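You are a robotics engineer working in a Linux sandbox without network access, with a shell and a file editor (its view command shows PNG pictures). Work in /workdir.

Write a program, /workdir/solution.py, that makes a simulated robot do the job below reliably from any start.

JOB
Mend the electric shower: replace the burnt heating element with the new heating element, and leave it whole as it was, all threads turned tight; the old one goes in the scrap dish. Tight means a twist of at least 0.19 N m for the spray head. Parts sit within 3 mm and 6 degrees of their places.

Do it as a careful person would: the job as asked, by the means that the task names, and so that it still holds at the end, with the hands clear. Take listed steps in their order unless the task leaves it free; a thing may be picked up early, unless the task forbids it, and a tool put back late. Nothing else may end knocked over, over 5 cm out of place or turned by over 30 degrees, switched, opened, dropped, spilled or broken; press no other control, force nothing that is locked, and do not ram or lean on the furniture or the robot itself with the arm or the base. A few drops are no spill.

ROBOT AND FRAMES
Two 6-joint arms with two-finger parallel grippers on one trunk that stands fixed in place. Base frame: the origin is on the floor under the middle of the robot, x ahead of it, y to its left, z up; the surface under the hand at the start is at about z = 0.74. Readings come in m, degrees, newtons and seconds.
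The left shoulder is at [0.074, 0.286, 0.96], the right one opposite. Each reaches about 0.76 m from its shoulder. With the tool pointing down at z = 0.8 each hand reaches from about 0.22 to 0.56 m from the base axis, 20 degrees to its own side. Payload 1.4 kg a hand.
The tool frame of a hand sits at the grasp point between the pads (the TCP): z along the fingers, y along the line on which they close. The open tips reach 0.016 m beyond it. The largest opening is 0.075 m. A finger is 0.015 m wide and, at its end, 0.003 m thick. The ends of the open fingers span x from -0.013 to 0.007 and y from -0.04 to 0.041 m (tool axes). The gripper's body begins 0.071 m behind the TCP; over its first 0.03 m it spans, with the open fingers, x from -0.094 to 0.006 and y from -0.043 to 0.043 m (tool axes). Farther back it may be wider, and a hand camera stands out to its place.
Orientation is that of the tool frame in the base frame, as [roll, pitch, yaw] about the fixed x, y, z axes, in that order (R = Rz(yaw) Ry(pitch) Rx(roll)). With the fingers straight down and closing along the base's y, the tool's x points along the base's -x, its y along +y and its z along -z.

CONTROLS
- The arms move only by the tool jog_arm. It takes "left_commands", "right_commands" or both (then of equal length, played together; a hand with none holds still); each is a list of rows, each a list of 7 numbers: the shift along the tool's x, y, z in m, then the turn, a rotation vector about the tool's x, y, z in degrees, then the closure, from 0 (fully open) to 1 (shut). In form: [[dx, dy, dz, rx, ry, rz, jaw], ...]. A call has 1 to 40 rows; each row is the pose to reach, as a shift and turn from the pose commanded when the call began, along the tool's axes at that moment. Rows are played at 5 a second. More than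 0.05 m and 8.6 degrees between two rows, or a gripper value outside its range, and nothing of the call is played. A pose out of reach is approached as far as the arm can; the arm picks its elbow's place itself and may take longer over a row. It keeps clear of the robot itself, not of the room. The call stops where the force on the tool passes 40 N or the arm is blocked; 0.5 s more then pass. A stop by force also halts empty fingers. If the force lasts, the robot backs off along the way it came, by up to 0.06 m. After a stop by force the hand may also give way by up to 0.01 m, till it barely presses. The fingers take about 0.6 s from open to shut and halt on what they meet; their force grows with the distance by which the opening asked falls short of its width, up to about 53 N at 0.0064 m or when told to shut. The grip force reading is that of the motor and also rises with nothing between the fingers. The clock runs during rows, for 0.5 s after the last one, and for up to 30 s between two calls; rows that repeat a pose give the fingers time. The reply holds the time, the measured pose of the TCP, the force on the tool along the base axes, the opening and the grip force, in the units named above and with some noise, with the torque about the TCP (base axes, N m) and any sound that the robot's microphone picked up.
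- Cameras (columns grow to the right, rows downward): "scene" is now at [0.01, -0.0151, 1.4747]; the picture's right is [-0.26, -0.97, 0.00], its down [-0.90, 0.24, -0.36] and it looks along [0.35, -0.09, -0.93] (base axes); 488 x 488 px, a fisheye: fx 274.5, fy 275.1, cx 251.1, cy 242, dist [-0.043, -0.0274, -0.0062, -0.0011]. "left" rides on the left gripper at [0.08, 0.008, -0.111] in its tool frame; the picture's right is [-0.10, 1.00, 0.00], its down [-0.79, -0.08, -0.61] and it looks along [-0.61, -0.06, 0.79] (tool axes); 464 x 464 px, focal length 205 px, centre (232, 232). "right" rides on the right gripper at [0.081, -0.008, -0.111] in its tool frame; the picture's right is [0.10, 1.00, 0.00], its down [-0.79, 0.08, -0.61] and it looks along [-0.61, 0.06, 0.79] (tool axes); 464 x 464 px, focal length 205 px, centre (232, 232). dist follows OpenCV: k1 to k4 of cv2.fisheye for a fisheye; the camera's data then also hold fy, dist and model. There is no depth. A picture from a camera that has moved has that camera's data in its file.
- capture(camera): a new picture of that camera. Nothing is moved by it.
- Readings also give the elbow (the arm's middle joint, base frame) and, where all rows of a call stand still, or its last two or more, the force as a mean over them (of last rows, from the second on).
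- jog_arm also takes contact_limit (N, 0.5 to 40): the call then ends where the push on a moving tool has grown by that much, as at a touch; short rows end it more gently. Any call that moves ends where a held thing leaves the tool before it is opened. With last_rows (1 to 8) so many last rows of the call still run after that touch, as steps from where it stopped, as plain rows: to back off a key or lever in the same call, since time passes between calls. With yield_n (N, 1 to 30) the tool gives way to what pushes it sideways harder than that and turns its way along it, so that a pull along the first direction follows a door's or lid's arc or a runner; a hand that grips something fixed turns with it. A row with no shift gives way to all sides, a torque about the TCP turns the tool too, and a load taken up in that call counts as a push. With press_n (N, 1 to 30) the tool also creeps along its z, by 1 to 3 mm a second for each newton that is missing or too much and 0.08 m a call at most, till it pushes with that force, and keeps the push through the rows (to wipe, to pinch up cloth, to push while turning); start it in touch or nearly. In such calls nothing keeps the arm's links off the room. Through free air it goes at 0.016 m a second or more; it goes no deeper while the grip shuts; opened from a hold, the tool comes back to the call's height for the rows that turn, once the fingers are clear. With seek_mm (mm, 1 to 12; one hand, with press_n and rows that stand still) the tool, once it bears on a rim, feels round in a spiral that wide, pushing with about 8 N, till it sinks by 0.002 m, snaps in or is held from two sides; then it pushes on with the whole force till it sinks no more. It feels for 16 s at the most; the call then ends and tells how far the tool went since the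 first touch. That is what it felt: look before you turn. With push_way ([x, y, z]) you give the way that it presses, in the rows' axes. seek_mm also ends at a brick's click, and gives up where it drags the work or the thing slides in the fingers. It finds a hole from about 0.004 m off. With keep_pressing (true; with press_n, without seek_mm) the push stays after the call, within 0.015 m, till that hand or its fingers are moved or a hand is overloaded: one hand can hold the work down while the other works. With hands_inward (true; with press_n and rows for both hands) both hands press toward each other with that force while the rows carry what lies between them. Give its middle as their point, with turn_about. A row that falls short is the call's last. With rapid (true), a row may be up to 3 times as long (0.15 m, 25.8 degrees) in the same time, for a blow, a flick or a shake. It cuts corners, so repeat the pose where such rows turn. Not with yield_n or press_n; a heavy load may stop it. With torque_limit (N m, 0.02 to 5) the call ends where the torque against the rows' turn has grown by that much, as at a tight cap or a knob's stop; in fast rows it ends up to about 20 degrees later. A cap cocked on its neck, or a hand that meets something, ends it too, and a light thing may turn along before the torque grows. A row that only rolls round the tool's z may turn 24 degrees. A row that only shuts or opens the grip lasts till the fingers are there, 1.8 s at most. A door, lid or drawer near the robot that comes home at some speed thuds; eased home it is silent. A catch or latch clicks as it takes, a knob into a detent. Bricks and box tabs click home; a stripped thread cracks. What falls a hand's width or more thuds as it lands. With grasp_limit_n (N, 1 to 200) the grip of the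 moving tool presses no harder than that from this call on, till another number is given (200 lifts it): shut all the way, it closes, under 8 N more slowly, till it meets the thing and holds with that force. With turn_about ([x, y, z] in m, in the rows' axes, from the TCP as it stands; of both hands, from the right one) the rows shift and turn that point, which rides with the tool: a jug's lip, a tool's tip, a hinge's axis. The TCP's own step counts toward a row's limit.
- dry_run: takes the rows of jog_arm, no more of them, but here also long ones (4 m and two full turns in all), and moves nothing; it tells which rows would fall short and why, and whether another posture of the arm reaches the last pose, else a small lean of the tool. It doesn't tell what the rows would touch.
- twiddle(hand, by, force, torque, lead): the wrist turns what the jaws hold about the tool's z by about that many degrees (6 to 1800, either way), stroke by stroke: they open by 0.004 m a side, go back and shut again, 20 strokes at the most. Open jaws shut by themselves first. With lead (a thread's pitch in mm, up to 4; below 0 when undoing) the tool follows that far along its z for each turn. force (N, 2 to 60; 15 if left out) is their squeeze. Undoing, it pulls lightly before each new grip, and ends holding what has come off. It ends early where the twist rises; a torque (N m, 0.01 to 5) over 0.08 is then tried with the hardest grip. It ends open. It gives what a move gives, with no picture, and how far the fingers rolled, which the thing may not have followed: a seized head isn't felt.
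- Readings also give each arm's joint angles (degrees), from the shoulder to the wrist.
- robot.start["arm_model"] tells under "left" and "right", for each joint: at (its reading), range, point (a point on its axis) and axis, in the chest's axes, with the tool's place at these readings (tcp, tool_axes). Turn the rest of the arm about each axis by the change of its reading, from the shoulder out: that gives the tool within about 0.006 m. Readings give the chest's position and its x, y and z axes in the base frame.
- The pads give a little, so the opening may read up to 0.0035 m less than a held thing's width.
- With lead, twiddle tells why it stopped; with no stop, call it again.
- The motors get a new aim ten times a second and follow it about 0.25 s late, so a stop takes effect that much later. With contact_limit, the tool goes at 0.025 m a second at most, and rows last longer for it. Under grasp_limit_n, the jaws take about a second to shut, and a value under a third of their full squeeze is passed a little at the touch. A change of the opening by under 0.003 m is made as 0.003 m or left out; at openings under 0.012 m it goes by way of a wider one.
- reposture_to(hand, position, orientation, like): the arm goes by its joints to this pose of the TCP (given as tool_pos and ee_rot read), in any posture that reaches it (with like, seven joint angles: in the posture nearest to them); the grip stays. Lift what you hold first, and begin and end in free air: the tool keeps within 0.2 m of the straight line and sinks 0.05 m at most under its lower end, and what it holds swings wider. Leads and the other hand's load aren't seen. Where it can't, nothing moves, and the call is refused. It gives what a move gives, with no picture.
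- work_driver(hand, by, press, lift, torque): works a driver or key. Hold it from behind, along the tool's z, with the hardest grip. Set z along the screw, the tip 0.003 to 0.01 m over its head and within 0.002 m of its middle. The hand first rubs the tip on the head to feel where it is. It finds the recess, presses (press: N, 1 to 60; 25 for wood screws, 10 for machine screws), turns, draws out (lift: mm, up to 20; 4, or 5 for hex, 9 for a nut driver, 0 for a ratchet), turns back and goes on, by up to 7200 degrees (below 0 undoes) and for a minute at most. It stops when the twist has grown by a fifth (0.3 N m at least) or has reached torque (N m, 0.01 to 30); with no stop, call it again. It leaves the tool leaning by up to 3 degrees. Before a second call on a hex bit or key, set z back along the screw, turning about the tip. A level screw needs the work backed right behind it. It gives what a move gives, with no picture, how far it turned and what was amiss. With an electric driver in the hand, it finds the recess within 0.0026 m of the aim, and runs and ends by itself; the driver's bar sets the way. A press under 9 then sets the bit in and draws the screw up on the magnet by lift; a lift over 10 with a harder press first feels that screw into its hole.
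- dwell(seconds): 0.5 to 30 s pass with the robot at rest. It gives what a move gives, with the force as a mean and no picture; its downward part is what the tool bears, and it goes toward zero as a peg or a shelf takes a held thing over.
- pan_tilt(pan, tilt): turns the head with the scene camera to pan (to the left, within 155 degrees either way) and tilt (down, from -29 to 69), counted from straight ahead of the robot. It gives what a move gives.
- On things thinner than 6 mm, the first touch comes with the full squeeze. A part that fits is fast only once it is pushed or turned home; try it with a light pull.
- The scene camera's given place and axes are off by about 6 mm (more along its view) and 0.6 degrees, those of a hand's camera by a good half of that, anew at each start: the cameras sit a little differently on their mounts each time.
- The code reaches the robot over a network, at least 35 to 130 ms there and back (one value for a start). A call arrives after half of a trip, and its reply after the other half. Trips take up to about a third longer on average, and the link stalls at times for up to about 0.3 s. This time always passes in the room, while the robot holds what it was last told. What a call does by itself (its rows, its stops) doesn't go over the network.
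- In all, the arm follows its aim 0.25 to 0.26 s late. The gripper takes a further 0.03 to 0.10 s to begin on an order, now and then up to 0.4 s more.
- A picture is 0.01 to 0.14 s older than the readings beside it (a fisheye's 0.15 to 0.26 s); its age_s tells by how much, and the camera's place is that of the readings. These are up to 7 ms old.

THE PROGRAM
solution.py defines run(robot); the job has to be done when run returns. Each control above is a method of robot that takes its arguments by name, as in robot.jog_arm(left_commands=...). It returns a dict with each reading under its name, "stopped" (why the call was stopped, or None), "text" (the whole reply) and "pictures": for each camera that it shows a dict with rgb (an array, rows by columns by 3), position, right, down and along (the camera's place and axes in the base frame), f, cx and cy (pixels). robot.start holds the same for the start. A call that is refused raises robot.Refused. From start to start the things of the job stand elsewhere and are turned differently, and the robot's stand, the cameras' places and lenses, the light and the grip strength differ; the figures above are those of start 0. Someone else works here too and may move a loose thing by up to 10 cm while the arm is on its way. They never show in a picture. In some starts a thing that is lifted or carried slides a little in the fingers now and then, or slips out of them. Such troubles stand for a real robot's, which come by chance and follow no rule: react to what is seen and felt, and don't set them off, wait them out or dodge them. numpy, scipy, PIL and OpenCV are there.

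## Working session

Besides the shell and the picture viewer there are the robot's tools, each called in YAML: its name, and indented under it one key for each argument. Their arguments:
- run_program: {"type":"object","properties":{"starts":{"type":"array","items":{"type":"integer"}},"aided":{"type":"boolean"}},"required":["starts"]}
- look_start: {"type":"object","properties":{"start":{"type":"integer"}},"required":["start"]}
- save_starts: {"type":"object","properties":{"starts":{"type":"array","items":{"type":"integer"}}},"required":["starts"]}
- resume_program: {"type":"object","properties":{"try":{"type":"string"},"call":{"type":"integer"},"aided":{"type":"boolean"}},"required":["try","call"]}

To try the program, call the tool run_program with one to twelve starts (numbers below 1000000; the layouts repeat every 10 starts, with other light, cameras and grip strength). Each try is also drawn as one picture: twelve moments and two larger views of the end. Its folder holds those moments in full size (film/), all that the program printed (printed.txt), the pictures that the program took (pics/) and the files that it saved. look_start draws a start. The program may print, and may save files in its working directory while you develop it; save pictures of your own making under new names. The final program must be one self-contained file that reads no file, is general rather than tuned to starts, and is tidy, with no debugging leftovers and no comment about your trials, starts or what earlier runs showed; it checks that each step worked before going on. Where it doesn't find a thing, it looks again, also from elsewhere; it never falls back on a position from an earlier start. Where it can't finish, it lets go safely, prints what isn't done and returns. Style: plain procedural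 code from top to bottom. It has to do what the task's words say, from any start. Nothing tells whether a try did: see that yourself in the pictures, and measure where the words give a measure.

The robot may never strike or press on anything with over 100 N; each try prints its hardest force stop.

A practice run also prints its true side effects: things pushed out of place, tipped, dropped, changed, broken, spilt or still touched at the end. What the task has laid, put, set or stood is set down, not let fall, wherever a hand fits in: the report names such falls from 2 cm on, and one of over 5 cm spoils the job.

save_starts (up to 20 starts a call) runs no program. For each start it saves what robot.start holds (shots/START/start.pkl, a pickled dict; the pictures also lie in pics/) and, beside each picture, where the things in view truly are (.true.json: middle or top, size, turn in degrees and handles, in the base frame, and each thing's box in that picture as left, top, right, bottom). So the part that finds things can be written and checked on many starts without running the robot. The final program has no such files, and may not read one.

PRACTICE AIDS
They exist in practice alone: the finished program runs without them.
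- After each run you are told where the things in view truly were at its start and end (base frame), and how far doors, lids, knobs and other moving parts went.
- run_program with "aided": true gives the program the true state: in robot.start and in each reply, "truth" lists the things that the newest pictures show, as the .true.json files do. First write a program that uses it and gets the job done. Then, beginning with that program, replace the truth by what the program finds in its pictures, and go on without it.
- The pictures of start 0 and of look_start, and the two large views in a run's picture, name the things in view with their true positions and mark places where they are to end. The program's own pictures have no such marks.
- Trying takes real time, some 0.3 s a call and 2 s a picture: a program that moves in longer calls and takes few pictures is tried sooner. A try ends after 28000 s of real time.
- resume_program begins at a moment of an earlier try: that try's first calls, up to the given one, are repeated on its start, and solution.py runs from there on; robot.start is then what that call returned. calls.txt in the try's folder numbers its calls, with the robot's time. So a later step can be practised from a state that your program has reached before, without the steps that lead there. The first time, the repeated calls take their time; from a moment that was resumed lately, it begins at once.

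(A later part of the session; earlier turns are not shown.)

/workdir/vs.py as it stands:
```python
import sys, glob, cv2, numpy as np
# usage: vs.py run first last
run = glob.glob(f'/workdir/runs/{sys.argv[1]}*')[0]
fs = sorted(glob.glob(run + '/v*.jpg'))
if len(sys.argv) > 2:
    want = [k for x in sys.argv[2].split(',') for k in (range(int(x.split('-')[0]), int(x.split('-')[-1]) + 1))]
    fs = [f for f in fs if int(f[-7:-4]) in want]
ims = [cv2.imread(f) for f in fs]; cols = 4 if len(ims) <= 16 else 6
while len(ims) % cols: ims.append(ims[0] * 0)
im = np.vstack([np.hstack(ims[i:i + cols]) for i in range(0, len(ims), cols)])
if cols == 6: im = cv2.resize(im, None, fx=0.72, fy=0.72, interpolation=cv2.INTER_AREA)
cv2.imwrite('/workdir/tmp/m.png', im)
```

```bash
cd /workdir; cut -c1-230 runs/018_start6/log.txt | grep -v "settle" | head -150; python3 vs.py 018_start6
```

```text
== 0 call 0 t=0.0 
  #1 t2 prepare/rest l n9 p[246.6 338.3 979.5] lag[-0.9 -1.7 -0.5][ 0.1  0.5 -0.2] F[0.7, -0.3, 0.8] T[0.03, -0.01, 0.03] w0.075 left joints allow a turn about the tool's z of: [110.0, -140.0] right joints allow a turn about the t
  #1 t2 prepare/rest r n9 p[ 247.1 -379.9  978.6] lag[-0.4  0.1 -1.4][ 0.   0.  -0.1] F[-1.0, 1.0, -0.2] T[-0.02, -0.02, -0.02] w0.075 left joints allow a turn about the tool's z of: [110.0, -140.0] right joints allow a turn about
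  #3 t5 prepare/calibrate_camera/jaws l n1 p[246.5 338.1 979.3] lag[-1.  -1.9 -0.7][ 0.1  0.5 -0.2] F[1.1, 0.4, 0.6] T[0.01, 0.0, -0.01] w0.0254 left joints allow a turn about the tool's z of: [110.0, -140.0]
  #5 t6 prepare/calibrate_camera/jaws l n1 p[246.3 338.4 979.3] lag[-1.2 -1.6 -0.7][ 0.1  0.5 -0.2] F[-1.1, -0.2, 0.3] T[0.03, 0.03, 0.06] w0.075 left joints allow a turn about the tool's z of: [110.0, -140.0]
  #7 t7 prepare/calibrate_camera/jaws r n1 p[ 247.2 -379.8  978.9] lag[-0.3  0.2 -1.1][0. 0. 0.] F[-0.8, 0.4, 0.4] T[0.02, 0.02, 0.01] w0.0252 right joints allow a turn about the tool's z of: [150.0, -100.0]
  #9 t8 prepare/calibrate_camera/jaws r n1 p[ 247.4 -379.9  979.1] lag[-0.1  0.1 -0.9][ 0.  -0.1  0.1] F[0.0, -0.3, 0.5] T[-0.01, 0.0, -0.02] w0.075 right joints allow a turn about the tool's z of: [150.0, -100.0]
== 1 call 9 t=8.4 electric  [0.502, 0.048, 0.77] y-88.0 t0 [0.74, 0.8] | new heati [0.549, -0.175, 0.752] y57.0 t90 [0.74, 0.765] | spray hea [0.502, 0.03, 0.822] y-88.0 t0 [0.786, 0.858] | scrap dis [0.475, 0.285, 0.752] y-84.0 t
  #11 t9 find_shower/survey/rest l n1 p[246.3 338.4 979.3] lag[-1.2 -1.6 -0.7][ 0.1  0.5 -0.2] F[-0.5, -0.8, -0.4] T[0.01, 0.05, 0.03] w0.075 left joints allow a turn about the tool's z of: [110.0, -140.0] right joints allow a tur
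  #11 t9 find_shower/survey/rest r n1 p[ 247.4 -379.9  979.1] lag[-0.1  0.1 -0.9][ 0.  -0.1  0.1] F[0.6, -0.1, -1.0] T[0.0, -0.01, 0.02] w0.075 left joints allow a turn about the tool's z of: [110.0, -140.0] right joints allow a t
v1 find_shower/spot_shower share 0.70 [490.9  40.9 745.6] yaw0.0 tilt[ 0.1 -0.1]
v2 find_shower/spot_shower share 0.17 [ 676.7 -149.1  740.2] yaw-0.0 tilt[0. 0.]
v3 find_shower/spot_shower share 0.09 [ 539.1 -452.2  739.7] yaw-0.0 tilt[-0. -0.]
  #13 t14 find_shower/learn_arm r n14 p[407.9 -24.3 967.4] lag[-1.3 -0.5  2.4][ 0.2  0.3 -0.3] F[-2.7, -2.0, -0.1] T[-0.01, -0.01, -0.03] w0.075 right joints allow a turn about the tool's z of: [120.0, -120.0]
v4 find_shower/learn_arm share 0.81 [495.7  11.3 733.2] yaw91.0 tilt[2.2 2.5]
  #15 t17 find_shower/learn_arm r n9 p[370.7 -72.1 938.3] lag[ 0.   1.1 -1.6][-0.2  0.1  0.6] F[4.2, 2.1, 1.3] T[-0.09, 0.0, 0.01] w0.075 right joints allow a turn about the tool's z of: [70.0, -160.0]
v5 find_shower/learn_arm share 0.81 [505.6  40.7 740.4] yaw92.4 tilt[-0.3  0.6]
  #17 t21 find_shower/learn_arm r n10 p[408.9 -46.3 897.5] lag[ 0.7 -1.4 -2. ][-0.3  0.5 -0.3] F[0.5, -1.5, -0.3] T[0.02, 0.01, -0.03] w0.075 right joints allow a turn about the tool's z of: [120.0, -120.0]
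v6 find_shower/learn_arm share 0.74 [501.3  44.5 738.2] yaw94.7 tilt[0. 0.]
  #19 t24 find_shower/learn_arm r n5 p[435.1 -28.8 931. ] lag[ 0.4 -0.1  0.4][-0.  -0.3 -0.1] F[-1.1, -0.4, -0.9] T[0.01, -0.01, -0.02] w0.075 right joints allow a turn about the tool's z of: [140.0, -90.0]
v7 find_shower/learn_arm share 0.80 [503.1  44.6 739.7] yaw92.8 tilt[-0.  -0.3]
== 2 call 19 t=23.5 electric  [0.502, 0.048, 0.77] y-88.0 t0 [0.74, 0.8] | new heati [0.549, -0.175, 0.752] y57.0 t90 [0.74, 0.765] | spray hea [0.502, 0.03, 0.822] y-88.0 t0 [0.786, 0.858] | card hold [0.443, -0.194, 0.747] y-93.
  #21 t25 bring_closer/carry_shower/jaws r n1 p[435.1 -28.9 931.2] lag[ 0.4 -0.2  0.6][-0.  -0.3 -0.1] F[-0.3, -1.0, 0.0] T[0.02, -0.05, 0.0] w0.075 right joints allow a turn about the tool's z of: [140.0, -90.0]
  #22 t28 bring_closer/carry_shower/travel r n9 p[496.7  20.1 881.2] lag[-0.4 -1.8 -5.1][-0.5  0.7 -0. ] F[5.5, 4.4, 0.6] T[-0.01, 0.03, 0.04] w0.075 right joints allow a turn about the tool's z of: [100.0, -140.0]
v8 bring_closer/carry_shower/see_shower share 0.71 [502.4  47.  743.8] yaw94.5 tilt[-0.2 -0.1]
  #25 t30 bring_closer/carry_shower r n1 p[498.2  24.2 856.5] lag[ 0.  -0.8 -1. ][-0.2  0.4 -0. ] F[1.2, -0.2, 0.0] T[0.02, 0.01, -0.03] w0.075 right joints allow a turn about the tool's z of: [100.0, -140.0]
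  #26 t31 carry_shower/grip/jaws r n1 p[498.5  23.7 855. ] lag[ 0.3 -1.3 -2.5][-0.1  0.1 -0.1] F[0.2, 0.8, 0.6] T[-0.06, 0.08, 0.02] w0.0559 right joints allow a turn about the tool's z of: [100.0, -140.0]
  #27 t35 bring_closer/carry_shower r n13 p[352.8 -72.7 865.7] lag[ -8.2  -6.2 -12. ][-2.   2.3 -0. ] F[1.4, 1.3, -4.4] T[-0.04, -0.02, -0.03] w0.0559 right joints allow a turn about the tool's z of: [140.0, -100.0]
  #28 t36 bring_closer/carry_shower r n4 p[357.6 -69.8 854.1] lag[-3.3 -3.3 -0.5][-0.8  0.7 -0. ] F[-2.1, -1.5, -0.2] T[-0.05, 0.01, -0.01] w0.0559 right joints allow a turn about the tool's z of: [140.0, -100.0]
  #29 t37 bring_closer/carry_shower/jaws r n1 p[358.7 -69.2 854.4] lag[-2.2 -2.7 -0.2][-0.6  0.4 -0.1] F[-0.5, 0.0, 0.7] T[-0.06, 0.04, 0.0] w0.0749 right joints allow a turn about the tool's z of: [140.0, -100.0]
  #30 t38 bring_closer/carry_shower r n2 p[360.3 -68.8 888.9] lag[-0.7 -2.3 -3.8][-0.4 -0.  -0.1] F[-0.2, 0.3, -1.0] T[-0.01, -0.04, 0.01] w0.0749 right joints allow a turn about the tool's z of: [140.0, -100.0]
v9 bring_closer/carry_shower/see_shower share 0.69 [359.8 -50.8 739.2] yaw130.2 tilt[ 0.2 -0. ]
== 3 call 30 t=38.0 electric  [0.346, -0.046, 0.77] y-52.0 t0 [0.74, 0.8] | new heati [0.549, -0.175, 0.752] y57.0 t90 [0.74, 0.765] | spray hea [0.357, -0.06, 0.822] y-52.0 t0 [0.786, 0.858] | card hold [0.443, -0.194, 0.747] y-9
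  #32 t41 learn_left_arm r n9 p[ 290.3 -230.7  952.1] lag[-0.4  0.6 -0.2][0.2 0.1 0.2] F[-2.3, -0.1, -1.0] T[0.06, -0.04, 0.02] w0.0749 right joints allow a turn about the tool's z of: [110.0, -130.0]
  #33 t44 learn_left_arm/learn_arm l n10 p[270.5  52.8 958.9] lag[-2.1  1.5  0.2][0.  0.3 0.3] F[-1.3, 1.5, -1.4] T[0.0, 0.02, -0.01] w0.075 left joints allow a turn about the tool's z of: [120.0, -120.0]
v10 learn_left_arm/learn_arm share 0.70 [364.9 -67.  751.1] yaw128.0 tilt[-2.3  0.8]
  #35 t46 learn_left_arm/learn_arm l n6 p[263.2  59.2 944. ] lag[ 0.2  1.1 -1.6][0.6 0.1 0.2] F[1.4, -1.5, 0.5] T[0.03, 0.04, 0.03] w0.075 left joints allow a turn about the tool's z of: [90.0, -160.0]
v11 learn_left_arm/learn_arm share 0.72 [358.3 -52.  739.6] yaw129.9 tilt[0.5 0.5]
  #37 t49 learn_left_arm/learn_arm l n8 p[257.1  59.4 894.5] lag[-0.   1.1 -0.7][ 0.2  0.3 -0.2] F[1.4, -2.5, 0.3] T[0.09, 0.0, 0.0] w0.075 left joints allow a turn about the tool's z of: [130.0, -110.0]
v12 learn_left_arm/learn_arm share 0.64 [361.  -53.2 741.2] yaw131.0 tilt[-0.2  1.1]
== 4 call 37 t=49.0 electric  [0.346, -0.046, 0.77] y-52.0 t0 [0.74, 0.8] | new heati [0.549, -0.175, 0.752] y57.0 t90 [0.74, 0.765] | spray hea [0.357, -0.06, 0.822] y-52.0 t0 [0.786, 0.858] | card hold [0.443, -0.194, 0.747] y-9
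  #39 t51 take_off_head/hold_pipe/jaws l n1 p[256.7  58.9 894.2] lag[-0.4  0.6 -1. ][ 0.1  0.2 -0.4] F[0.2, -0.9, 0.2] T[0.02, 0.01, 0.01] w0.06 left joints allow a turn about the tool's z of: [130.0, -110.0]
  #40 t52 take_off_head/hold_pipe/travel l n5 p[284.8  24.6 837.7] lag[-0.5 -0.7  1.6][-0.2 -0.2  0.3] F[0.2, -0.2, 2.0] T[0.05, 0.01, 0.05] w0.06 left joints allow a turn about the tool's z of: [60.0, -10.0]
v13 take_off_head/hold_pipe/see_shower share 0.51 [361.6 -53.8 738.6] yaw130.8 tilt[-0.2  0.7]
  #44 t56 take_off_head/hold_pipe l n1 p[299.1   3.2 778.1] lag[-2.2  0.4 -0.2][0.4 0.2 0.1] F[-0.9, 0.8, 2.2] T[0.04, 0.05, -0.04] w0.06 left joints allow a turn about the tool's z of: [80.0, -30.0]
  #45 t57 hold_pipe/grip/jaws l n1 p[301.3   2.1 779.9] lag[-0.  -0.7  1.6][-0.2 -0.2  0.1] F[-0.3, 1.0, -0.4] T[-0.11, 0.03, -0.04] w0.0263 left joints allow a turn about the tool's z of: [80.0, -30.0]
  #46 t58 unscrew_head/grip_seated/jaws r n1 p[ 290.1 -230.4  952.2] lag[-0.6  0.9 -0.1][0.3 0.2 0.2] F[0.2, -0.2, 0.1] T[0.0, -0.03, 0.03] w0.0749 right joints allow a turn about the tool's z of: [110.0, -130.0]
  #47 t60 unscrew_head/grip_seated/travel r n7 p[358.9 -67.4 899.1] lag[-0.1 -0.5  2.6][0.4 0.2 0. ] F[-1.0, -0.2, 0.1] T[0.01, -0.02, 0.03] w0.0749 right joints allow a turn about the tool's z of: [60.0, -180.0]
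v14 unscrew_head/grip_seated/see_shower share 0.71 [358.6 -50.1 740.3] yaw129.5 tilt[0.3 0.1]
  #52 t64 take_off_head/unscrew_head/grip_seated r n1 p[356.7 -65.  857.7] lag[-0.1 -0.9  2.8][-0.2 -0.1 -0. ] F[-1.0, -1.4, 0.7] T[0.0, -0.01, 0.0] w0.0749 right joints allow a turn about the tool's z of: [60.0, -180.0]
  #53 t66 grip_seated/grip/jaws r n1 p[356.5 -64.  857.9] lag[-0.3  0.1  3. ][-0.1 -0.2  0. ] F[-0.8, 0.7, -0.1] T[0.02, -0.02, 0.06] w0.0572 right joints allow a turn about the tool's z of: [60.0, -180.0]
  #54 t70 take_off_head/unscrew_head/stroke r n20 p[361.2 -71.5 861.2] lag[ 0.7 -1.1 -2.1][-0.3  0.1 -0.4] F[1.1, 1.9, 1.1] T[-0.04, 0.03, -0.05] w0.0572 right joints allow a turn about the tool's z of: [180.0, -60.0]
  #55 t71 take_off_head/unscrew_head/jaws r n1 p[361.2 -72.  860.9] lag[ 0.7 -1.6 -2.4][-0.3  0.3 -0.4] F[0.7, 0.6, 0.2] T[-0.04, -0.03, 0.0] w0.075 right joints allow a turn about the tool's z of: [180.0, -60.0]
  #56 t75 take_off_head/unscrew_head/stroke r n16 p[355.6 -63.8 857.1] lag[-1.7  0.7 -2.4][-0.2  0.5  0.6] F[4.1, 2.1, -0.4] T[-0.02, 0.03, 0.02] w0.075 right joints allow a turn about the tool's z of: [60.0, -180.0]
  #57 t77 unscrew_head/grip/jaws r n1 p[355.8 -64.1 856.6] lag[-1.5  0.4 -2.9][-0.1  0.4  0.2] F[1.2, 0.2, -0.8] T[-0.04, 0.03, 0.06] w0.0572 right joints allow a turn about the tool's z of: [60.0, -180.0]
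  #58 t82 take_off_head/unscrew_head/stroke r n20 p[361.2 -74.1 859.8] lag[ 0.7 -3.7 -4.8][-1.   0.2 -0.8] F[-3.1, -1.2, 0.5] T[0.11, -0.23, -0.06] w0.0572 right joints allow a turn about the tool's z of: [180.0, -60.0]
  #59 t82 take_off_head/unscrew_head/jaws r n1 p[361.6 -72.8 861.9] lag[ 1.1 -2.4 -2.7][-0.4  0.1 -0.3] F[0.0, -0.2, -0.6] T[0.02, -0.01, -0.03] w0.075 right joints allow a turn about the tool's z of: [180.0, -60.0]
  #60 t86 take_off_head/unscrew_head/stroke r n16 p[356.1 -65.  859.1] lag[-1.2 -0.5 -1.7][-0.4  0.5  0.5] F[-0.6, 0.5, -0.4] T[0.04, -0.02, 0.05] w0.075 right joints allow a turn about the tool's z of: [60.0, -180.0]
  #61 t88 unscrew_head/grip/jaws r n1 p[356.  -64.5 859.5] lag[-1.3  0.  -1.3][0.  0.3 0.2] F[1.2, 0.6, -0.4] T[0.03, 0.09, 0.0] w0.0571 right joints allow a turn about the tool's z of: [60.0, -180.0]
  #62 t92 take_off_head/unscrew_head/stroke r n20 p[360.5 -74.8 862.5] lag[ 0.  -4.4 -3.4][-0.8  0.4 -0.7] F[-2.6, -1.7, 0.3] T[-0.08, -0.02, -0.03] w0.0571 right joints allow a turn about the tool's z of: [180.0, -60.0]
  #63 t93 take_off_head/unscrew_head/jaws r n1 p[362.3 -73.1 865.2] lag[ 1.8 -2.7 -0.7][-0.5  0.1 -0.7] F[-1.4, -1.8, 0.4] T[-0.02, 0.02, -0.04] w0.075 right joints allow a turn about the tool's z of: [180.0, -60.0]
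  #64 t97 take_off_head/unscrew_head/stroke r n16 p[356.2 -64.2 860.1] lag[-1.1  0.3 -2.1][-0.4  0.4  0.5] F[0.5, -0.1, 0.3] T[-0.02, 0.03, 0.02] w0.075 right joints allow a turn about the tool's z of: [60.0, -180.0]
  #65 t99 unscrew_head/grip/jaws r n1 p[355.8 -64.3 860.8] lag[-1.5  0.2 -1.4][-0.2  0.4  0.4] F[-1.2, 0.5, 0.4] T[0.05, -0.06, 0.03] w0.0569 right joints allow a turn about the tool's z of: [60.0, -180.0]
  #66 t103 take_off_head/unscrew_head/stroke r n20 p[361.4 -73.8 864.3] lag[ 0.9 -3.4 -3. ][-0.7 -0.  -0.6] F[1.6, 1.8, 0.5] T[-0.06, 0.13, -0.03] w0.0569 right joints allow a turn about the tool's z of: [180.0, -60.0]
  #67 t104 take_off_head/unscrew_head/jaws r n1 p[361.2 -73.3 864.8] lag[ 0.7 -2.9 -2.5][-0.7  0.1 -0.5] F[0.3, 0.4, 0.2] T[0.01, -0.03, -0.03] w0.0749 right joints allow a turn about the tool's z of: [180.0, -60.0]
  #68 t108 take_off_head/unscrew_head/stroke r n16 p[354.5 -63.9 861.7] lag[-2.8  0.6 -1.8][-0.3  0.4  0.5] F[-2.1, -2.0, -0.1] T[0.06, -0.01, 0.01] w0.0749 right joints allow a turn about the tool's z of: [60.0, -180.0]
  #69 t110 unscrew_head/grip/jaws r n1 p[355.3 -64.  861.7] lag[-2.   0.5 -1.8][-0.   0.4  0.2] F[-1.1, 0.4, 0.4] T[0.06, -0.03, 0.02] w0.0568 right joints allow a turn about the tool's z of: [60.0, -180.0]
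  #70 t114 take_off_head/unscrew_head/stroke r n20 p[360.9 -74.6 864.9] lag[ 0.4 -4.2 -3.7][-0.8  0.2 -0.8] F[-1.4, -3.5, -1.5] T[0.05, -0.06, 0.0] w0.0568 right joints allow a turn about the tool's z of: [180.0, -60.0]
  #71 t115 take_off_head/unscrew_head/jaws r n1 p[361.2 -74.3 865. ] lag[ 0.7 -3.9 -3.6][-0.6  0.3 -0.5] F[-0.1, -1.1, -0.4] T[-0.01, -0.03, -0.05] w0.0746 right joints allow a turn about the tool's z of: [180.0, -60.0]
  #72 t119 take_off_head/unscrew_head/stroke r n16 p[355.8 -64.7 863. ] lag[-1.5 -0.2 -1.8][-0.4  0.5  0.4] F[-3.3, -1.8, -0.6] T[0.01, 0.0, 0.01] w0.0746 right joints allow a turn about the tool's z of: [60.0, -180.0]
  #73 t120 unscrew_head/grip/jaws r n1 p[356.6 -64.3 863.1] lag[-0.7  0.2 -1.7][-0.1  0.3  0.2] F[0.6, 0.8, 0.3] T[-0.08, 0.06, 0.04] w0.0565 right joints allow a turn about the tool's z of: [60.0, -180.0]
  #74 t125 take_off_head/unscrew_head/stroke r n20 p[362.2 -73.4 866.6] lag[ 1.7 -3.  -3.4][-0.7  0.2 -0.6] F[1.0, 1.0, 0.0] T[0.15, 0.01, -0.03] w0.0565 right joints allow a turn about the tool's z of: [180.0, -60.0]
  #75 t126 take_off_head/unscrew_head/jaws r n1 p[361.7 -73.3 866.8] lag[ 1.2 -2.9 -3.2][-0.7  0.3 -0.7] F[-0.4, -0.2, -0.8] T[0.01, -0.03, 0.0] w0.0745 right joints allow a turn about the tool's z of: [180.0, -60.0]
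  #76 t130 take_off_head/unscrew_head/stroke r n16 p[356.  -62.9 864.4] lag[-1.3  1.6 -1.8][-0.3  0.3  0.4] F[0.1, 1.2, -0.8] T[0.05, 0.0, 0.05] w0.0745 right joints allow a turn about the tool's z of: [60.0, -180.0]
  #77 t131 unscrew_head/grip/jaws r n1 p[356.5 -63.8 864.1] lag[-0.8  0.7 -2.1][-0.1  0.3  0.2] F[-1.3, 1.1, 0.9] T[0.09, -0.15, 0.05] w0.0563 right joints allow a turn about the tool's z of: [60.0, -180.0]
  #78 t136 take_off_head/unscrew_head/stroke r n20 p[361.2 -71.6 867.3] lag[ 0.7 -1.2 -2.7][-0.3  0.2 -0.3] F[3.5, 2.2, -0.4] T[-0.05, 0.05, 0.07] w0.0563 right joints allow a turn about the tool's z of: [180.0, -60.0]
  #79 t137 take_off_head/unscrew_head r n5 p[359.5 -72.2 887.9] lag[-0.2 -1.8 -4.7][-0.5  0.2 -0. ] F[0.3, -1.0, -1.4] T[-0.01, 0.02, 0.0] w0.0563 right joints allow a turn about the tool's z of: [180.0, -60.0]
  #80 t139 take_off_head/park r n3 p[359.9 -72.4 919.1] lag[ 0.2 -2.  -6.3][-0.6  0.3 -0. ] F[-0.3, -0.8, -0.8] T[0.01, -0.02, 0.02] w0.0563 right joints allow a turn about the tool's z of: [180.0, -60.0]
  #81 t144 take_off_head/park r n25 p[ 263.6 -256.9  926.3] lag[ 2.7 -0.3  0.4][-0.1  0.1  0.3] F[0.5, -0.4, -0.2] T[0.03, 0.01, 0.05] w0.0563 right joints allow a turn about the tool's z of: [60.0, -190.0]
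v15 park/set_down/see_held share 0.69 [ 274.4 -252.   854.2] yaw103.7 tilt[ 0.8 -0.7]
  #83 t146 take_off_head/park/set_down r n4 p[ 258.6 -256.1  824.9] lag[ 0.3 -2.1  1.6][0.2 0.2 0.2] F[0.0, -0.1, 0.2] T[0.04, 0.07, 0.0] w0.0563 right joints allow a turn about the tool's z of: [60.0, -190.0]
  #84 t147 take_off_head/park/set_down r n4 p[ 258.5 -255.5  809.3] lag[ 0.2 -1.5  2.1][0.1 0.2 0.3] F[1.1, -1.0, 8.1] T[-0.3, 0.31, 0.04] w0.0563 right joints allow a turn about the tool's z of: [60.0, -190.0]
  #85 t148 park/set_down/jaws r n1 p[ 258.1 -255.7  809. ] lag[-0.2 -1.7  1.8][0.2 0.2 0.3] F[0.4, 0.3, 1.4] T[-0.01, 0.01, -0.01] w0.075 right joints allow a turn about the tool's z of: [60.0, -170.0]
  #86 t149 take_off_head/park/set_down r n2 p[ 256.5 -254.9  850.3] lag[-1.9 -0.9 -1.3][0.1 0.5 0.3] F[0.6, 0.0, -2.3] T[0.05, -0.03, 0.01] w0.075 right joints allow a turn about the tool's z of: [60.0, -190.0]
== 5 call 86 t=148.9 electric  [0.348, -0.045, 0.77] y-52.0 t0 [0.74, 0.801] | baffle pl [0.359, -0.058, 0.828] y-52.0 t0 [0.815, 0.841] | new heati [0.549, -0.175, 0.752] y57.0 t90 [0.74, 0.765] | heating c [0.359, -0.059, 0.793]
  #87 t150 take_off_baffle/grip_seated/jaws r n1 p[ 256.8 -255.1  851. ] lag[-1.6 -1.1 -0.6][0.1 0.2 0.3] F[0.5, -0.1, 0.0] T[0.04, -0.01, 0.01] w0.044 right joints allow a turn about the tool's z of: [60.0, -190.0]
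  #88 t154 take_off_baffle/grip_seated/travel r n18 p[356.5 -69.5 886. ] lag[ 1.  -0.7  2.2][-0.1 -0.4 -0.2] F[3.2, 1.8, -0.2] T[-0.01, 0.02, -0.03] w0.044 right joints allow a turn about the tool's z of: [120.0, -120.0]
v16 take_off_baffle/grip_seated/see_shower share 0.73 [360.1 -49.8 740.8] yaw130.0 tilt[0.6 0.4]
  #92 t158 take_off_baffle/grip_seated r n1 p[357.  -68.6 844.1] lag[ 0.3 -0.2  1.9][ 0.  -0.2 -0.1] F[0.8, 0.0, 1.1] T[-0.01, 0.01, 0.02] w0.044 right joints allow a turn about the tool's z of: [120.0, -120.0]
  #93 t159 grip_seated/grip/jaws r n1 p[357.1 -68.7 842.9] lag[ 0.4 -0.3  0.7][ 0.  -0.2 -0.2] F[-0.2, -0.4, -0.7] T[0.01, -0.01, 0.0] w0.021 right joints allow a turn about the tool's z of: [120.0, -120.0]
  #94 t160 take_off_baffle/park r n2 p[355.6 -69.9 856.9] lag[-1.2 -1.5 -4.7][-0.4  0.5 -0.1] F[0.6, -0.5, -1.6] T[-0.01, 0.0, 0.03] w0.021 right joints allow a turn about the tool's z of: [120.0, -120.0]
  #95 t164 take_off_baffle/park r n15 p[ 243.4 -399.3  862.6] lag[-0.3  0.8 -0.5][-0.1  0.3 -0. ] F[1.2, 0.8, -1.4] T[-0.06, -0.03, -0.03] w0.021 right joints allow a turn about the tool's z of: [120.0, -130.0]
v17 park/set_down/see_held share 0.75 [ 262.5 -400.5  832. ] yaw63.4 tilt[ 1.1 -0.2]
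  #97 t165 take_off_baffle/park/set_down r n3 p[ 242.5 -399.9  783.6] lag[ 2.1 -1.4  2. ][-0.4  0.1  0. ] F[-0.2, -0.6, 1.0] T[0.05, 0.06, 0.04] w0.021 right joints allow a turn about the tool's z of: [90.0, -130.0]
  #98 t166 take_off_baffle/park/set_down r n4 p[ 241.2 -399.   768.2] lag[ 0.9 -0.6  2.8][-0.4  0.2  0. ] F[0.1, -0.4, 0.5] T[-0.05, 0.01, 0.02] w0.021 right joints allow a turn about the tool's z of: [90.0, -130.0]
  #99 t167 park/set_down/jaws r n1 p[ 241.1 -399.1  768.3] lag[ 0.8 -0.7  2.9][-0.2  0.1 -0. ] F[-0.1, 0.1, 1.4] T[0.0, 0.04, -0.03] w0.044 right joints allow a turn about the tool's z of: [80.0, -130.0]
  #100 t168 take_off_baffle/park/set_down r n2 p[ 239.9 -398.1  809.2] lag[-0.5  0.4 -0.7][ 0.   0.5 -0. ] F[-0.5, 0.4, -1.9] T[-0.05, -0.03, 0.02] w0.044 right joints allow a turn about the tool's z of: [80.0, -130.0]
== 6 call 100 t=168.2 electric  [0.348, -0.044, 0.77] y-52.0 t0 [0.74, 0.8] | baffle pl [0.246, -0.407, 0.752] y-119.0 t0 [0.74, 0.765] | new heati [0.549, -0.175, 0.752] y57.0 t90 [0.74, 0.765] | spray hea [0.262, -0.259, 0.776] 
  #101 t169 take_off_chamber/grip_seated/jaws r n1 p[ 240.9 -398.6  810.2] lag[ 0.5 -0.1  0.3][-0.2  0.2  0.1] F[0.4, -0.3, -0.6] T[-0.04, 0.02, 0.01] w0.071 right joints allow a turn about the tool's z of: [70.0, -120.0]
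  #102 t173 take_off_chamber/grip_seated/travel r n17 p[359.  -70.  860.3] lag[ 1.8 -1.7  3.9][-0.1 -0.4 -0.4] F[0.1, 0.4, 0.6] T[-0.03, 0.01, 0.0] w0.071 right joints allow a turn about the tool's z of: [120.0, -120.0]
v18 take_off_chamber/grip_seated/see_shower share 0.78 [360.  -48.6 739.4] yaw130.1 tilt[ 0.5 -0.1]
  #107 t178 take_off_chamber/grip_seated r n1 p[356.3 -67.1 815.4] lag[0.4 0.4 4.7][-0.1 -0.1 -0. ] F[0.0, 0.5, 1.2] T[-0.04, 0.03, -0.01] w0.071 right joints allow a turn about the tool's z of: [120.0, -120.0]
  #108 t179 grip_seated/grip/jaws r n1 p[356.8 -67.6 814.5] lag[ 0.9 -0.1  3.8][-0.3 -0.6  0. ] F[0.2, -0.8, 0.7] T[-0.03, -0.06, -0.01] w0.049 right joints allow a turn about the tool's z of: [120.0, -120.0]
  #109 t180 take_off_chamber/pull_out l n2 p[300.5   1.6 779. ] lag[ 17.1 -23.6  26.6][-6.  -4.6 -0.3] F[0.0, 0.0, 4.6] T[-0.08, 0.1, 0.07] w0.0262 left joints allow a turn about the tool's z of: [60.0, -20.0] right joints allow a
  #109 t180 take_off_chamber/pull_out r n2 p[358.6 -68.9 816.2] lag[ -6.6  -9.1 -12.5][-2.3  1.8 -0.3] F[1.5, 2.6, -6.8] T[-0.21, -0.27, -0.07] w0.049 left joints allow a turn about the tool's z of: [60.0, -20.0] right joints allo
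  #110 t181 take_off_chamber/pull_out l n2 p[301.2   1.6 778.6] lag[ 24.9 -32.5  35. ][-8.3 -6.2 -0.4] F[0.6, -0.7, 6.4] T[0.03, -0.09, 0.04] w0.0262 left joints allow a turn about the tool's z of: [60.0, -20.0] right joints allow
  #110 t181 take_off_chamber/pull_out r n2 p[359.  -68.4 816.5] lag[ -9.5 -11.3 -19.1][-3.3  2.5 -0.2] F[-1.3, 1.1, -8.6] T[-0.44, -0.2, -0.08] w0.049 left joints allow a turn about the tool's z of: [60.0, -20.0] right joints allo
  #111 t182 take_off_chamber/pull_out l n2 p[301.    1.4 778.6] lag[ 32.1 -41.9  43.3][-10.5  -8.   -0.5] F[1.3, -1.3, 8.3] T[0.01, -0.22, -0.02] w0.0262 left joints allow a turn about the tool's z of: [50.0, -30.0] right joints a
  #111 t182 take_off_chamber/pull_out r n2 p[359.6 -67.7 817.8] lag[-12.1 -13.2 -24.9][-4.1  2.9 -0.2] F[3.9, 3.0, -10.6] T[-0.55, -0.07, -0.01] w0.049 left joints allow a turn about the tool's z of: [50.0, -30.0] right joints all
  #112 t183 take_off_chamber/pull_out l n2 p[299.1   4.  775.3] lag[ 37.8 -48.7  47.7][-12.   -9.3  -0.3] F[-0.7, 0.3, 9.3] T[-0.3, -0.2, -0.06] w0.0262 left joints allow a turn about the tool's z of: [40.0, -20.0] right joints al
  #112 t183 take_off_chamber/pull_out r n2 p[365.9 -61.4 839. ] lag[ -8.8  -9.5 -10.9][-2.9  2.5  0. ] F[-0.2, -0.8, -1.0] T[-0.07, 0.08, 0.02] w0.049 left joints allow a turn about the tool's z of: [40.0, -20.0] right joints allo
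  #113 t184 take_off_chamber/pull_out l n2 p[297.6   3.7 774.2] lag[ 44.  -58.7  53.8][-14.2 -10.6  -0.1] F[0.6, -1.1, 9.4] T[-0.44, -0.19, 0.04] w0.0262 left joints allow a turn about the tool's z of: [40.0, -20.0] right joints a
  #113 t184 take_off_chamber/pull_out r n2 p[365.5 -60.4 847.6] lag[-12.2 -11.   -9.5][-3.   3.1 -0. ] F[-1.9, 0.0, -0.6] T[-0.04, 0.01, -0.03] w0.049 left joints allow a turn about the tool's z of: [40.0, -20.0] right joints allo
  #114 t185 take_off_chamber/pull_out l n3 p[303.2   3.2 778.2] lag[ 1.9  0.4 -0.1][-0.  -0.   0.2] F[-1.4, 1.5, 0.1] T[-0.05, -0.01, 0.01] w0.0262 left joints allow a turn about the tool's z of: [80.0, -30.0] right joints allow a
  #114 t185 take_off_chamber/pull_out r n3 p[356.8 -68.  865. ] lag[ 0.8 -0.6 -0.9][-0.2  0.3 -0.1] F[-2.2, -0.8, -0.1] T[0.01, -0.02, -0.01] w0.049 left joints allow a turn about the tool's z of: [80.0, -30.0] right joints allow 
  #115 t186 take_off_chamber/let_pipe_go/jaws l n1 p[303.    3.2 778. ] lag[ 1.7  0.4 -0.3][-0. -0.  0.] F[0.4, -0.1, -0.7] T[0.01, -0.01, 0.03] w0.0601 left joints allow a turn about the tool's z of: [80.0, -30.0]
  #116 t188 take_off_chamber/let_pipe_go l n4 p[285.5  24.2 865.2] lag[-0.4  2.1 -3.4][ 0.4  0.3 -0.2] F[0.1, 0.7, -2.0] T[-0.02, -0.03, -0.01] w0.0601 left joints allow a turn about the tool's z of: [90.0, -120.0]
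  #117 t189 take_off_chamber/park r n1 p[355.6 -67.1 874.7] lag[-0.4  0.3 -2.9][-0.4  0.4  0.2] F[1.3, 2.3, -0.8] T[-0.01, 0.05, -0.01] w0.049 right joints allow a turn about the tool's z of: [120.0, -120.0]
  #118 t192 take_off_chamber/park r n12 p[ 352.  -346.6  879.3] lag[-2.2  1.4  1.1][-0.2  0.5 -0.3] F[-0.1, -0.3, 0.2] T[0.04, 0.03, 0.05] w0.049 right joints allow a turn about the tool's z of: [120.0, -120.0]
v19 park/set_down/see_held share 0.79 [ 366.6 -338.9  827.7] yaw82.4 tilt[1.1 0.1]
  #120 t193 take_off_chamber/park/set_down r n3 p[ 354.3 -347.3  807.2] lag[0.1 0.5 4.3][-0.  -0.2 -0. ] F[0.3, 0.6, 0.7] T[0.04, 0.02, -0.04] w0.049 right joints allow a turn about the tool's z of: [120.0, -120.0]
  #121 t194 take_off_chamber/park/set_down r n4 p[ 355.5 -347.6  789.2] lag[1.3 0.2 2.4][-0.  -0.1 -0. ] F[1.1, 0.5, -0.6] T[-0.01, 0.04, 0.01] w0.049 right joints allow a turn about the tool's z of: [120.0, -120.0]
  #122 t195 park/set_down/jaws r n1 p[ 355.2 -347.8  788.7] lag[1.  0.  1.9][-0.  -0.2 -0. ] F[0.2, 0.7, -1.0] T[-0.04, 0.0, 0.02] w0.071 right joints allow a turn about the tool's z of: [120.0, -120.0]
  #123 t196 take_off_chamber/park/set_down r n2 p[ 353.6 -347.4  829.3] lag[-0.7  0.4 -1.7][ 0.   0.2 -0. ] F[0.6, 0.4, -0.6] T[-0.03, -0.02, 0.05] w0.071 right joints allow a turn about the tool's z of: [120.0, -120.0]
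== 7 call 123 t=196.3 electric  [0.351, -0.043, 0.77] y-52.0 t0 [0.74, 0.8] | baffle pl [0.246, -0.407, 0.752] y-119.0 t0 [0.74, 0.765] | new heati [0.549, -0.175, 0.752] y57.0 t90 [0.74, 0.765] | heating c [0.36, -0.35, 0.768] y-
  #124 t197 take_out_burnt/hold_pipe/jaws l n1 p[285.6  24.3 864.9] lag[-0.3  2.2 -3.7][ 0.5  0.4 -0.1] F[0.0, 0.8, -1.0] T[0.0, 0.0, -0.03] w0.0601 left joints allow a turn about the tool's z of: [90.0, -120.0]
  #125 t198 take_out_burnt/hold_pipe/travel l n4 p[286.   27.1 839. ] lag[ 0.1 -0.1  2.7][-0.3 -0.2  0.2] F[0.4, 0.3, 2.2] T[0.03, 0.04, 0.04] w0.0601 left joints allow a turn about the tool's z of: [70.0, -10.0]
v20 take_out_burnt/hold_pipe/see_shower share 0.57 [363.5 -49.1 737.3] yaw130.8 tilt[ 0.8 -0.1]
  #131 t204 take_out_burnt/hold_pipe l n1 p[303.6   7.5 778.9] lag[ 0.4 -0.5  0.8][-0.1 -0.2 -0.1] F[0.0, -1.8, 2.7] T[0.08, -0.05, 0.0] w0.0601 left joints allow a turn about the tool's z of: [90.0, -30.0]
  #132 t205 hold_pipe/grip/jaws l n1 p[303.3   7.8 778.8] lag[ 0.1 -0.2  0.7][-0.  -0.2 -0.2] F[0.0, -0.5, -0.5] T[0.03, -0.03, 0.02] w0.0262 left joints allow a turn about the tool's z of: [90.0, -30.0]
  #133 t206 take_out_burnt/grip_seated/jaws r n1 p[ 353.5 -347.5  830.5] lag[-0.8  0.3 -0.5][ 0.1  0.4 -0. ] F[-0.3, 0.2, 0.6] T[-0.01, -0.01, 0.01] w0.046 right joints allow a turn about the tool's z of: [120.0, -120.0]
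  #134 t209 take_out_burnt/grip_seated/travel r n13 p[363.7 -67.8 859.8] lag[2.9 0.5 5.5][ 0.2 -0.3 -0.3] F[0.5, -0.3, 1.2] T[-0.02, 0.03, -0.02] w0.046 right joints allow a turn about the tool's z of: [120.0, -120.0]
v21 take_out_burnt/grip_seated/see_shower share 0.81 [363.6 -47.2 739.5] yaw129.9 tilt[ 0.3 -0.2]
  #138 t212 take_out_burnt/grip_seated r n1 p[359.4 -66.9 816.5] lag[1.  0.7 4.5][0.4 0.  0.3] F[0.3, -0.1, 0.5] T[0.01, 0.02, 0.04] w0.046 right joints allow a turn about the tool's z of: [120.0, -120.0]
  #139 t214 grip_seated/grip/jaws r n1 p[359.7 -67.3 816.6] lag[1.3 0.3 4.6][ 0.3 -0.3 -0.2] F[1.1, -0.4, 1.1] T[0.02, 0.12, -0.03] w0.024 right joints allow a turn about the tool's z of: [120.0, -120.0]
  #140 t214 take_out_burnt/pull_out l n2 p[301.5   7.5 777.4] lag[ 16.4 -22.5  24.3][-5.6 -4.5 -0.3] F[-0.6, 0.1, 4.6] T[0.14, -0.11, -0.04] w0.0262 left joints allow a turn about the tool's z of: [70.0, -10.0] right joints allow 
  #140 t214 take_out_burnt/pull_out r n2 p[359.8 -66.6 817.3] lag[ -8.3  -6.6 -12.9][-1.5  2.2 -0.2] F[2.5, 2.3, -1.3] T[-0.34, 0.05, -0.03] w0.024 left joints allow a turn about the tool's z of: [70.0, -10.0] right joints allow a
  #141 t215 take_out_burnt/pull_out l n2 p[301.3   7.  777.6] lag[ 23.4 -31.7  33. ][-7.9 -6.3 -0.4] F[1.4, -1.8, 6.2] T[0.04, 0.05, -0.03] w0.0262 left joints allow a turn about the tool's z of: [60.0, -10.0] right joints allow a
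  #141 t215 take_out_burnt/pull_out r n2 p[360.8 -67.4 818.1] lag[-10.8 -10.2 -19.1][-2.4  3.  -0.2] F[0.6, 1.9, -9.1] T[-0.43, -0.21, 0.0] w0.024 left joints allow a turn about the tool's z of: [60.0, -10.0] right joints allow a 
  #142 t216 take_out_burnt/pull_out l n2 p[301.8   6.5 778.1] lag[ 31.3 -41.2  41.4][-10.2  -8.   -0.3] F[2.5, -2.0, 5.9] T[-0.04, 0.02, 0.04] w0.0262 left joints allow a turn about the tool's z of: [60.0, -10.0] right joints allo
  #142 t216 take_out_burnt/pull_out r n2 p[361.7 -67.5 819.3] lag[-13.2 -12.9 -25.1][-3.6  3.7 -0.2] F[-2.4, 0.6, -10.4] T[-0.42, -0.23, 0.0] w0.024 left joints allow a turn about the tool's z of: [60.0, -10.0] right joints allow 
  #143 t217 take_out_burnt/pull_out l n2 p[301.1   7.6 776.6] lag[ 38.2 -49.3  47.4][-12.   -9.4  -0.4] F[-0.1, -2.3, 6.8] T[-0.09, -0.16, -0.04] w0.0262 left joints allow a turn about the tool's z of: [50.0, -10.0] right joints a
  #143 t217 take_out_burnt/pull_out r n2 p[362.7 -67.1 820.3] lag[-15.4 -15.  -31.4][-4.3  4.4 -0.1] F[-1.1, 1.0, -10.3] T[-0.44, -0.14, -0.04] w0.024 left joints allow a turn about the tool's z of: [50.0, -10.0] right joints allo
  #144 t218 take_out_burnt/pull_out l n2 p[301.6   7.2 776.5] lag[ 46.5 -59.1  54.2][-14.1 -11.1  -0.3] F[-0.3, -0.6, 10.0] T[-0.24, -0.29, -0.04] w0.0262 left joints allow a turn about the tool's z of: [40.0, -10.0] right joints 
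  #144 t218 take_out_burnt/pull_out r n2 p[364.1 -67.1 822.3] lag[-17.1 -17.5 -36.8][-5.4  4.7 -0. ] F[0.5, 1.5, -12.9] T[-0.44, -0.21, 0.02] w0.024 left joints allow a turn about the tool's z of: [40.0, -10.0] right joints allow 
  #145 t219 take_out_burnt/pull_out l n2 p[300.7   8.1 775.5] lag[ 53.5 -67.8  59.6][-16.  -12.8  -0.4] F[1.1, -1.7, 11.6] T[-0.24, -0.08, 0.01] w0.0262 left joints allow a turn about the tool's z of: [40.0, -10.0] right joints al
  #145 t219 take_out_burnt/pull_out r n2 p[364.1 -66.5 823.1] lag[-20.1 -19.3 -43.4][-6.3  5.4 -0. ] F[-1.2, 1.1, -13.9] T[-0.57, -0.34, -0.02] w0.024 left joints allow a turn about the tool's z of: [40.0, -10.0] right joints allo
  #146 t220 take_out_burnt/pull_out l n2 p[301.4   6.6 777. ] lag[ 62.2 -79.1  66.9][-18.5 -14.7  -0.7] F[2.0, -0.3, 11.6] T[-0.34, -0.14, -0.05] w0.0262 left joints allow a turn about the tool's z of: [30.0, 0.0] right joints all
  #146 t220 take_out_burnt/pull_out r n2 p[365.9 -67.5 826.1] lag[-21.1 -22.5 -48. ][-7.6  5.8 -0.1] F[-0.7, 1.8, -16.1] T[-0.63, -0.39, 0.03] w0.024 left joints allow a turn about the tool's z of: [30.0, 0.0] right joints allow a
  #147 t221 take_out_burnt/pull_out l n2 p[293.1  18.  763.4] lag[ 62.1 -77.6  58.6][-17.7 -14.1  -0.5] F[-1.5, -0.6, 16.5] T[0.16, 0.14, 0.11] w0.0264 left hand out of reach, approached as far as the arm can: row 1 (row 1: the ar
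```

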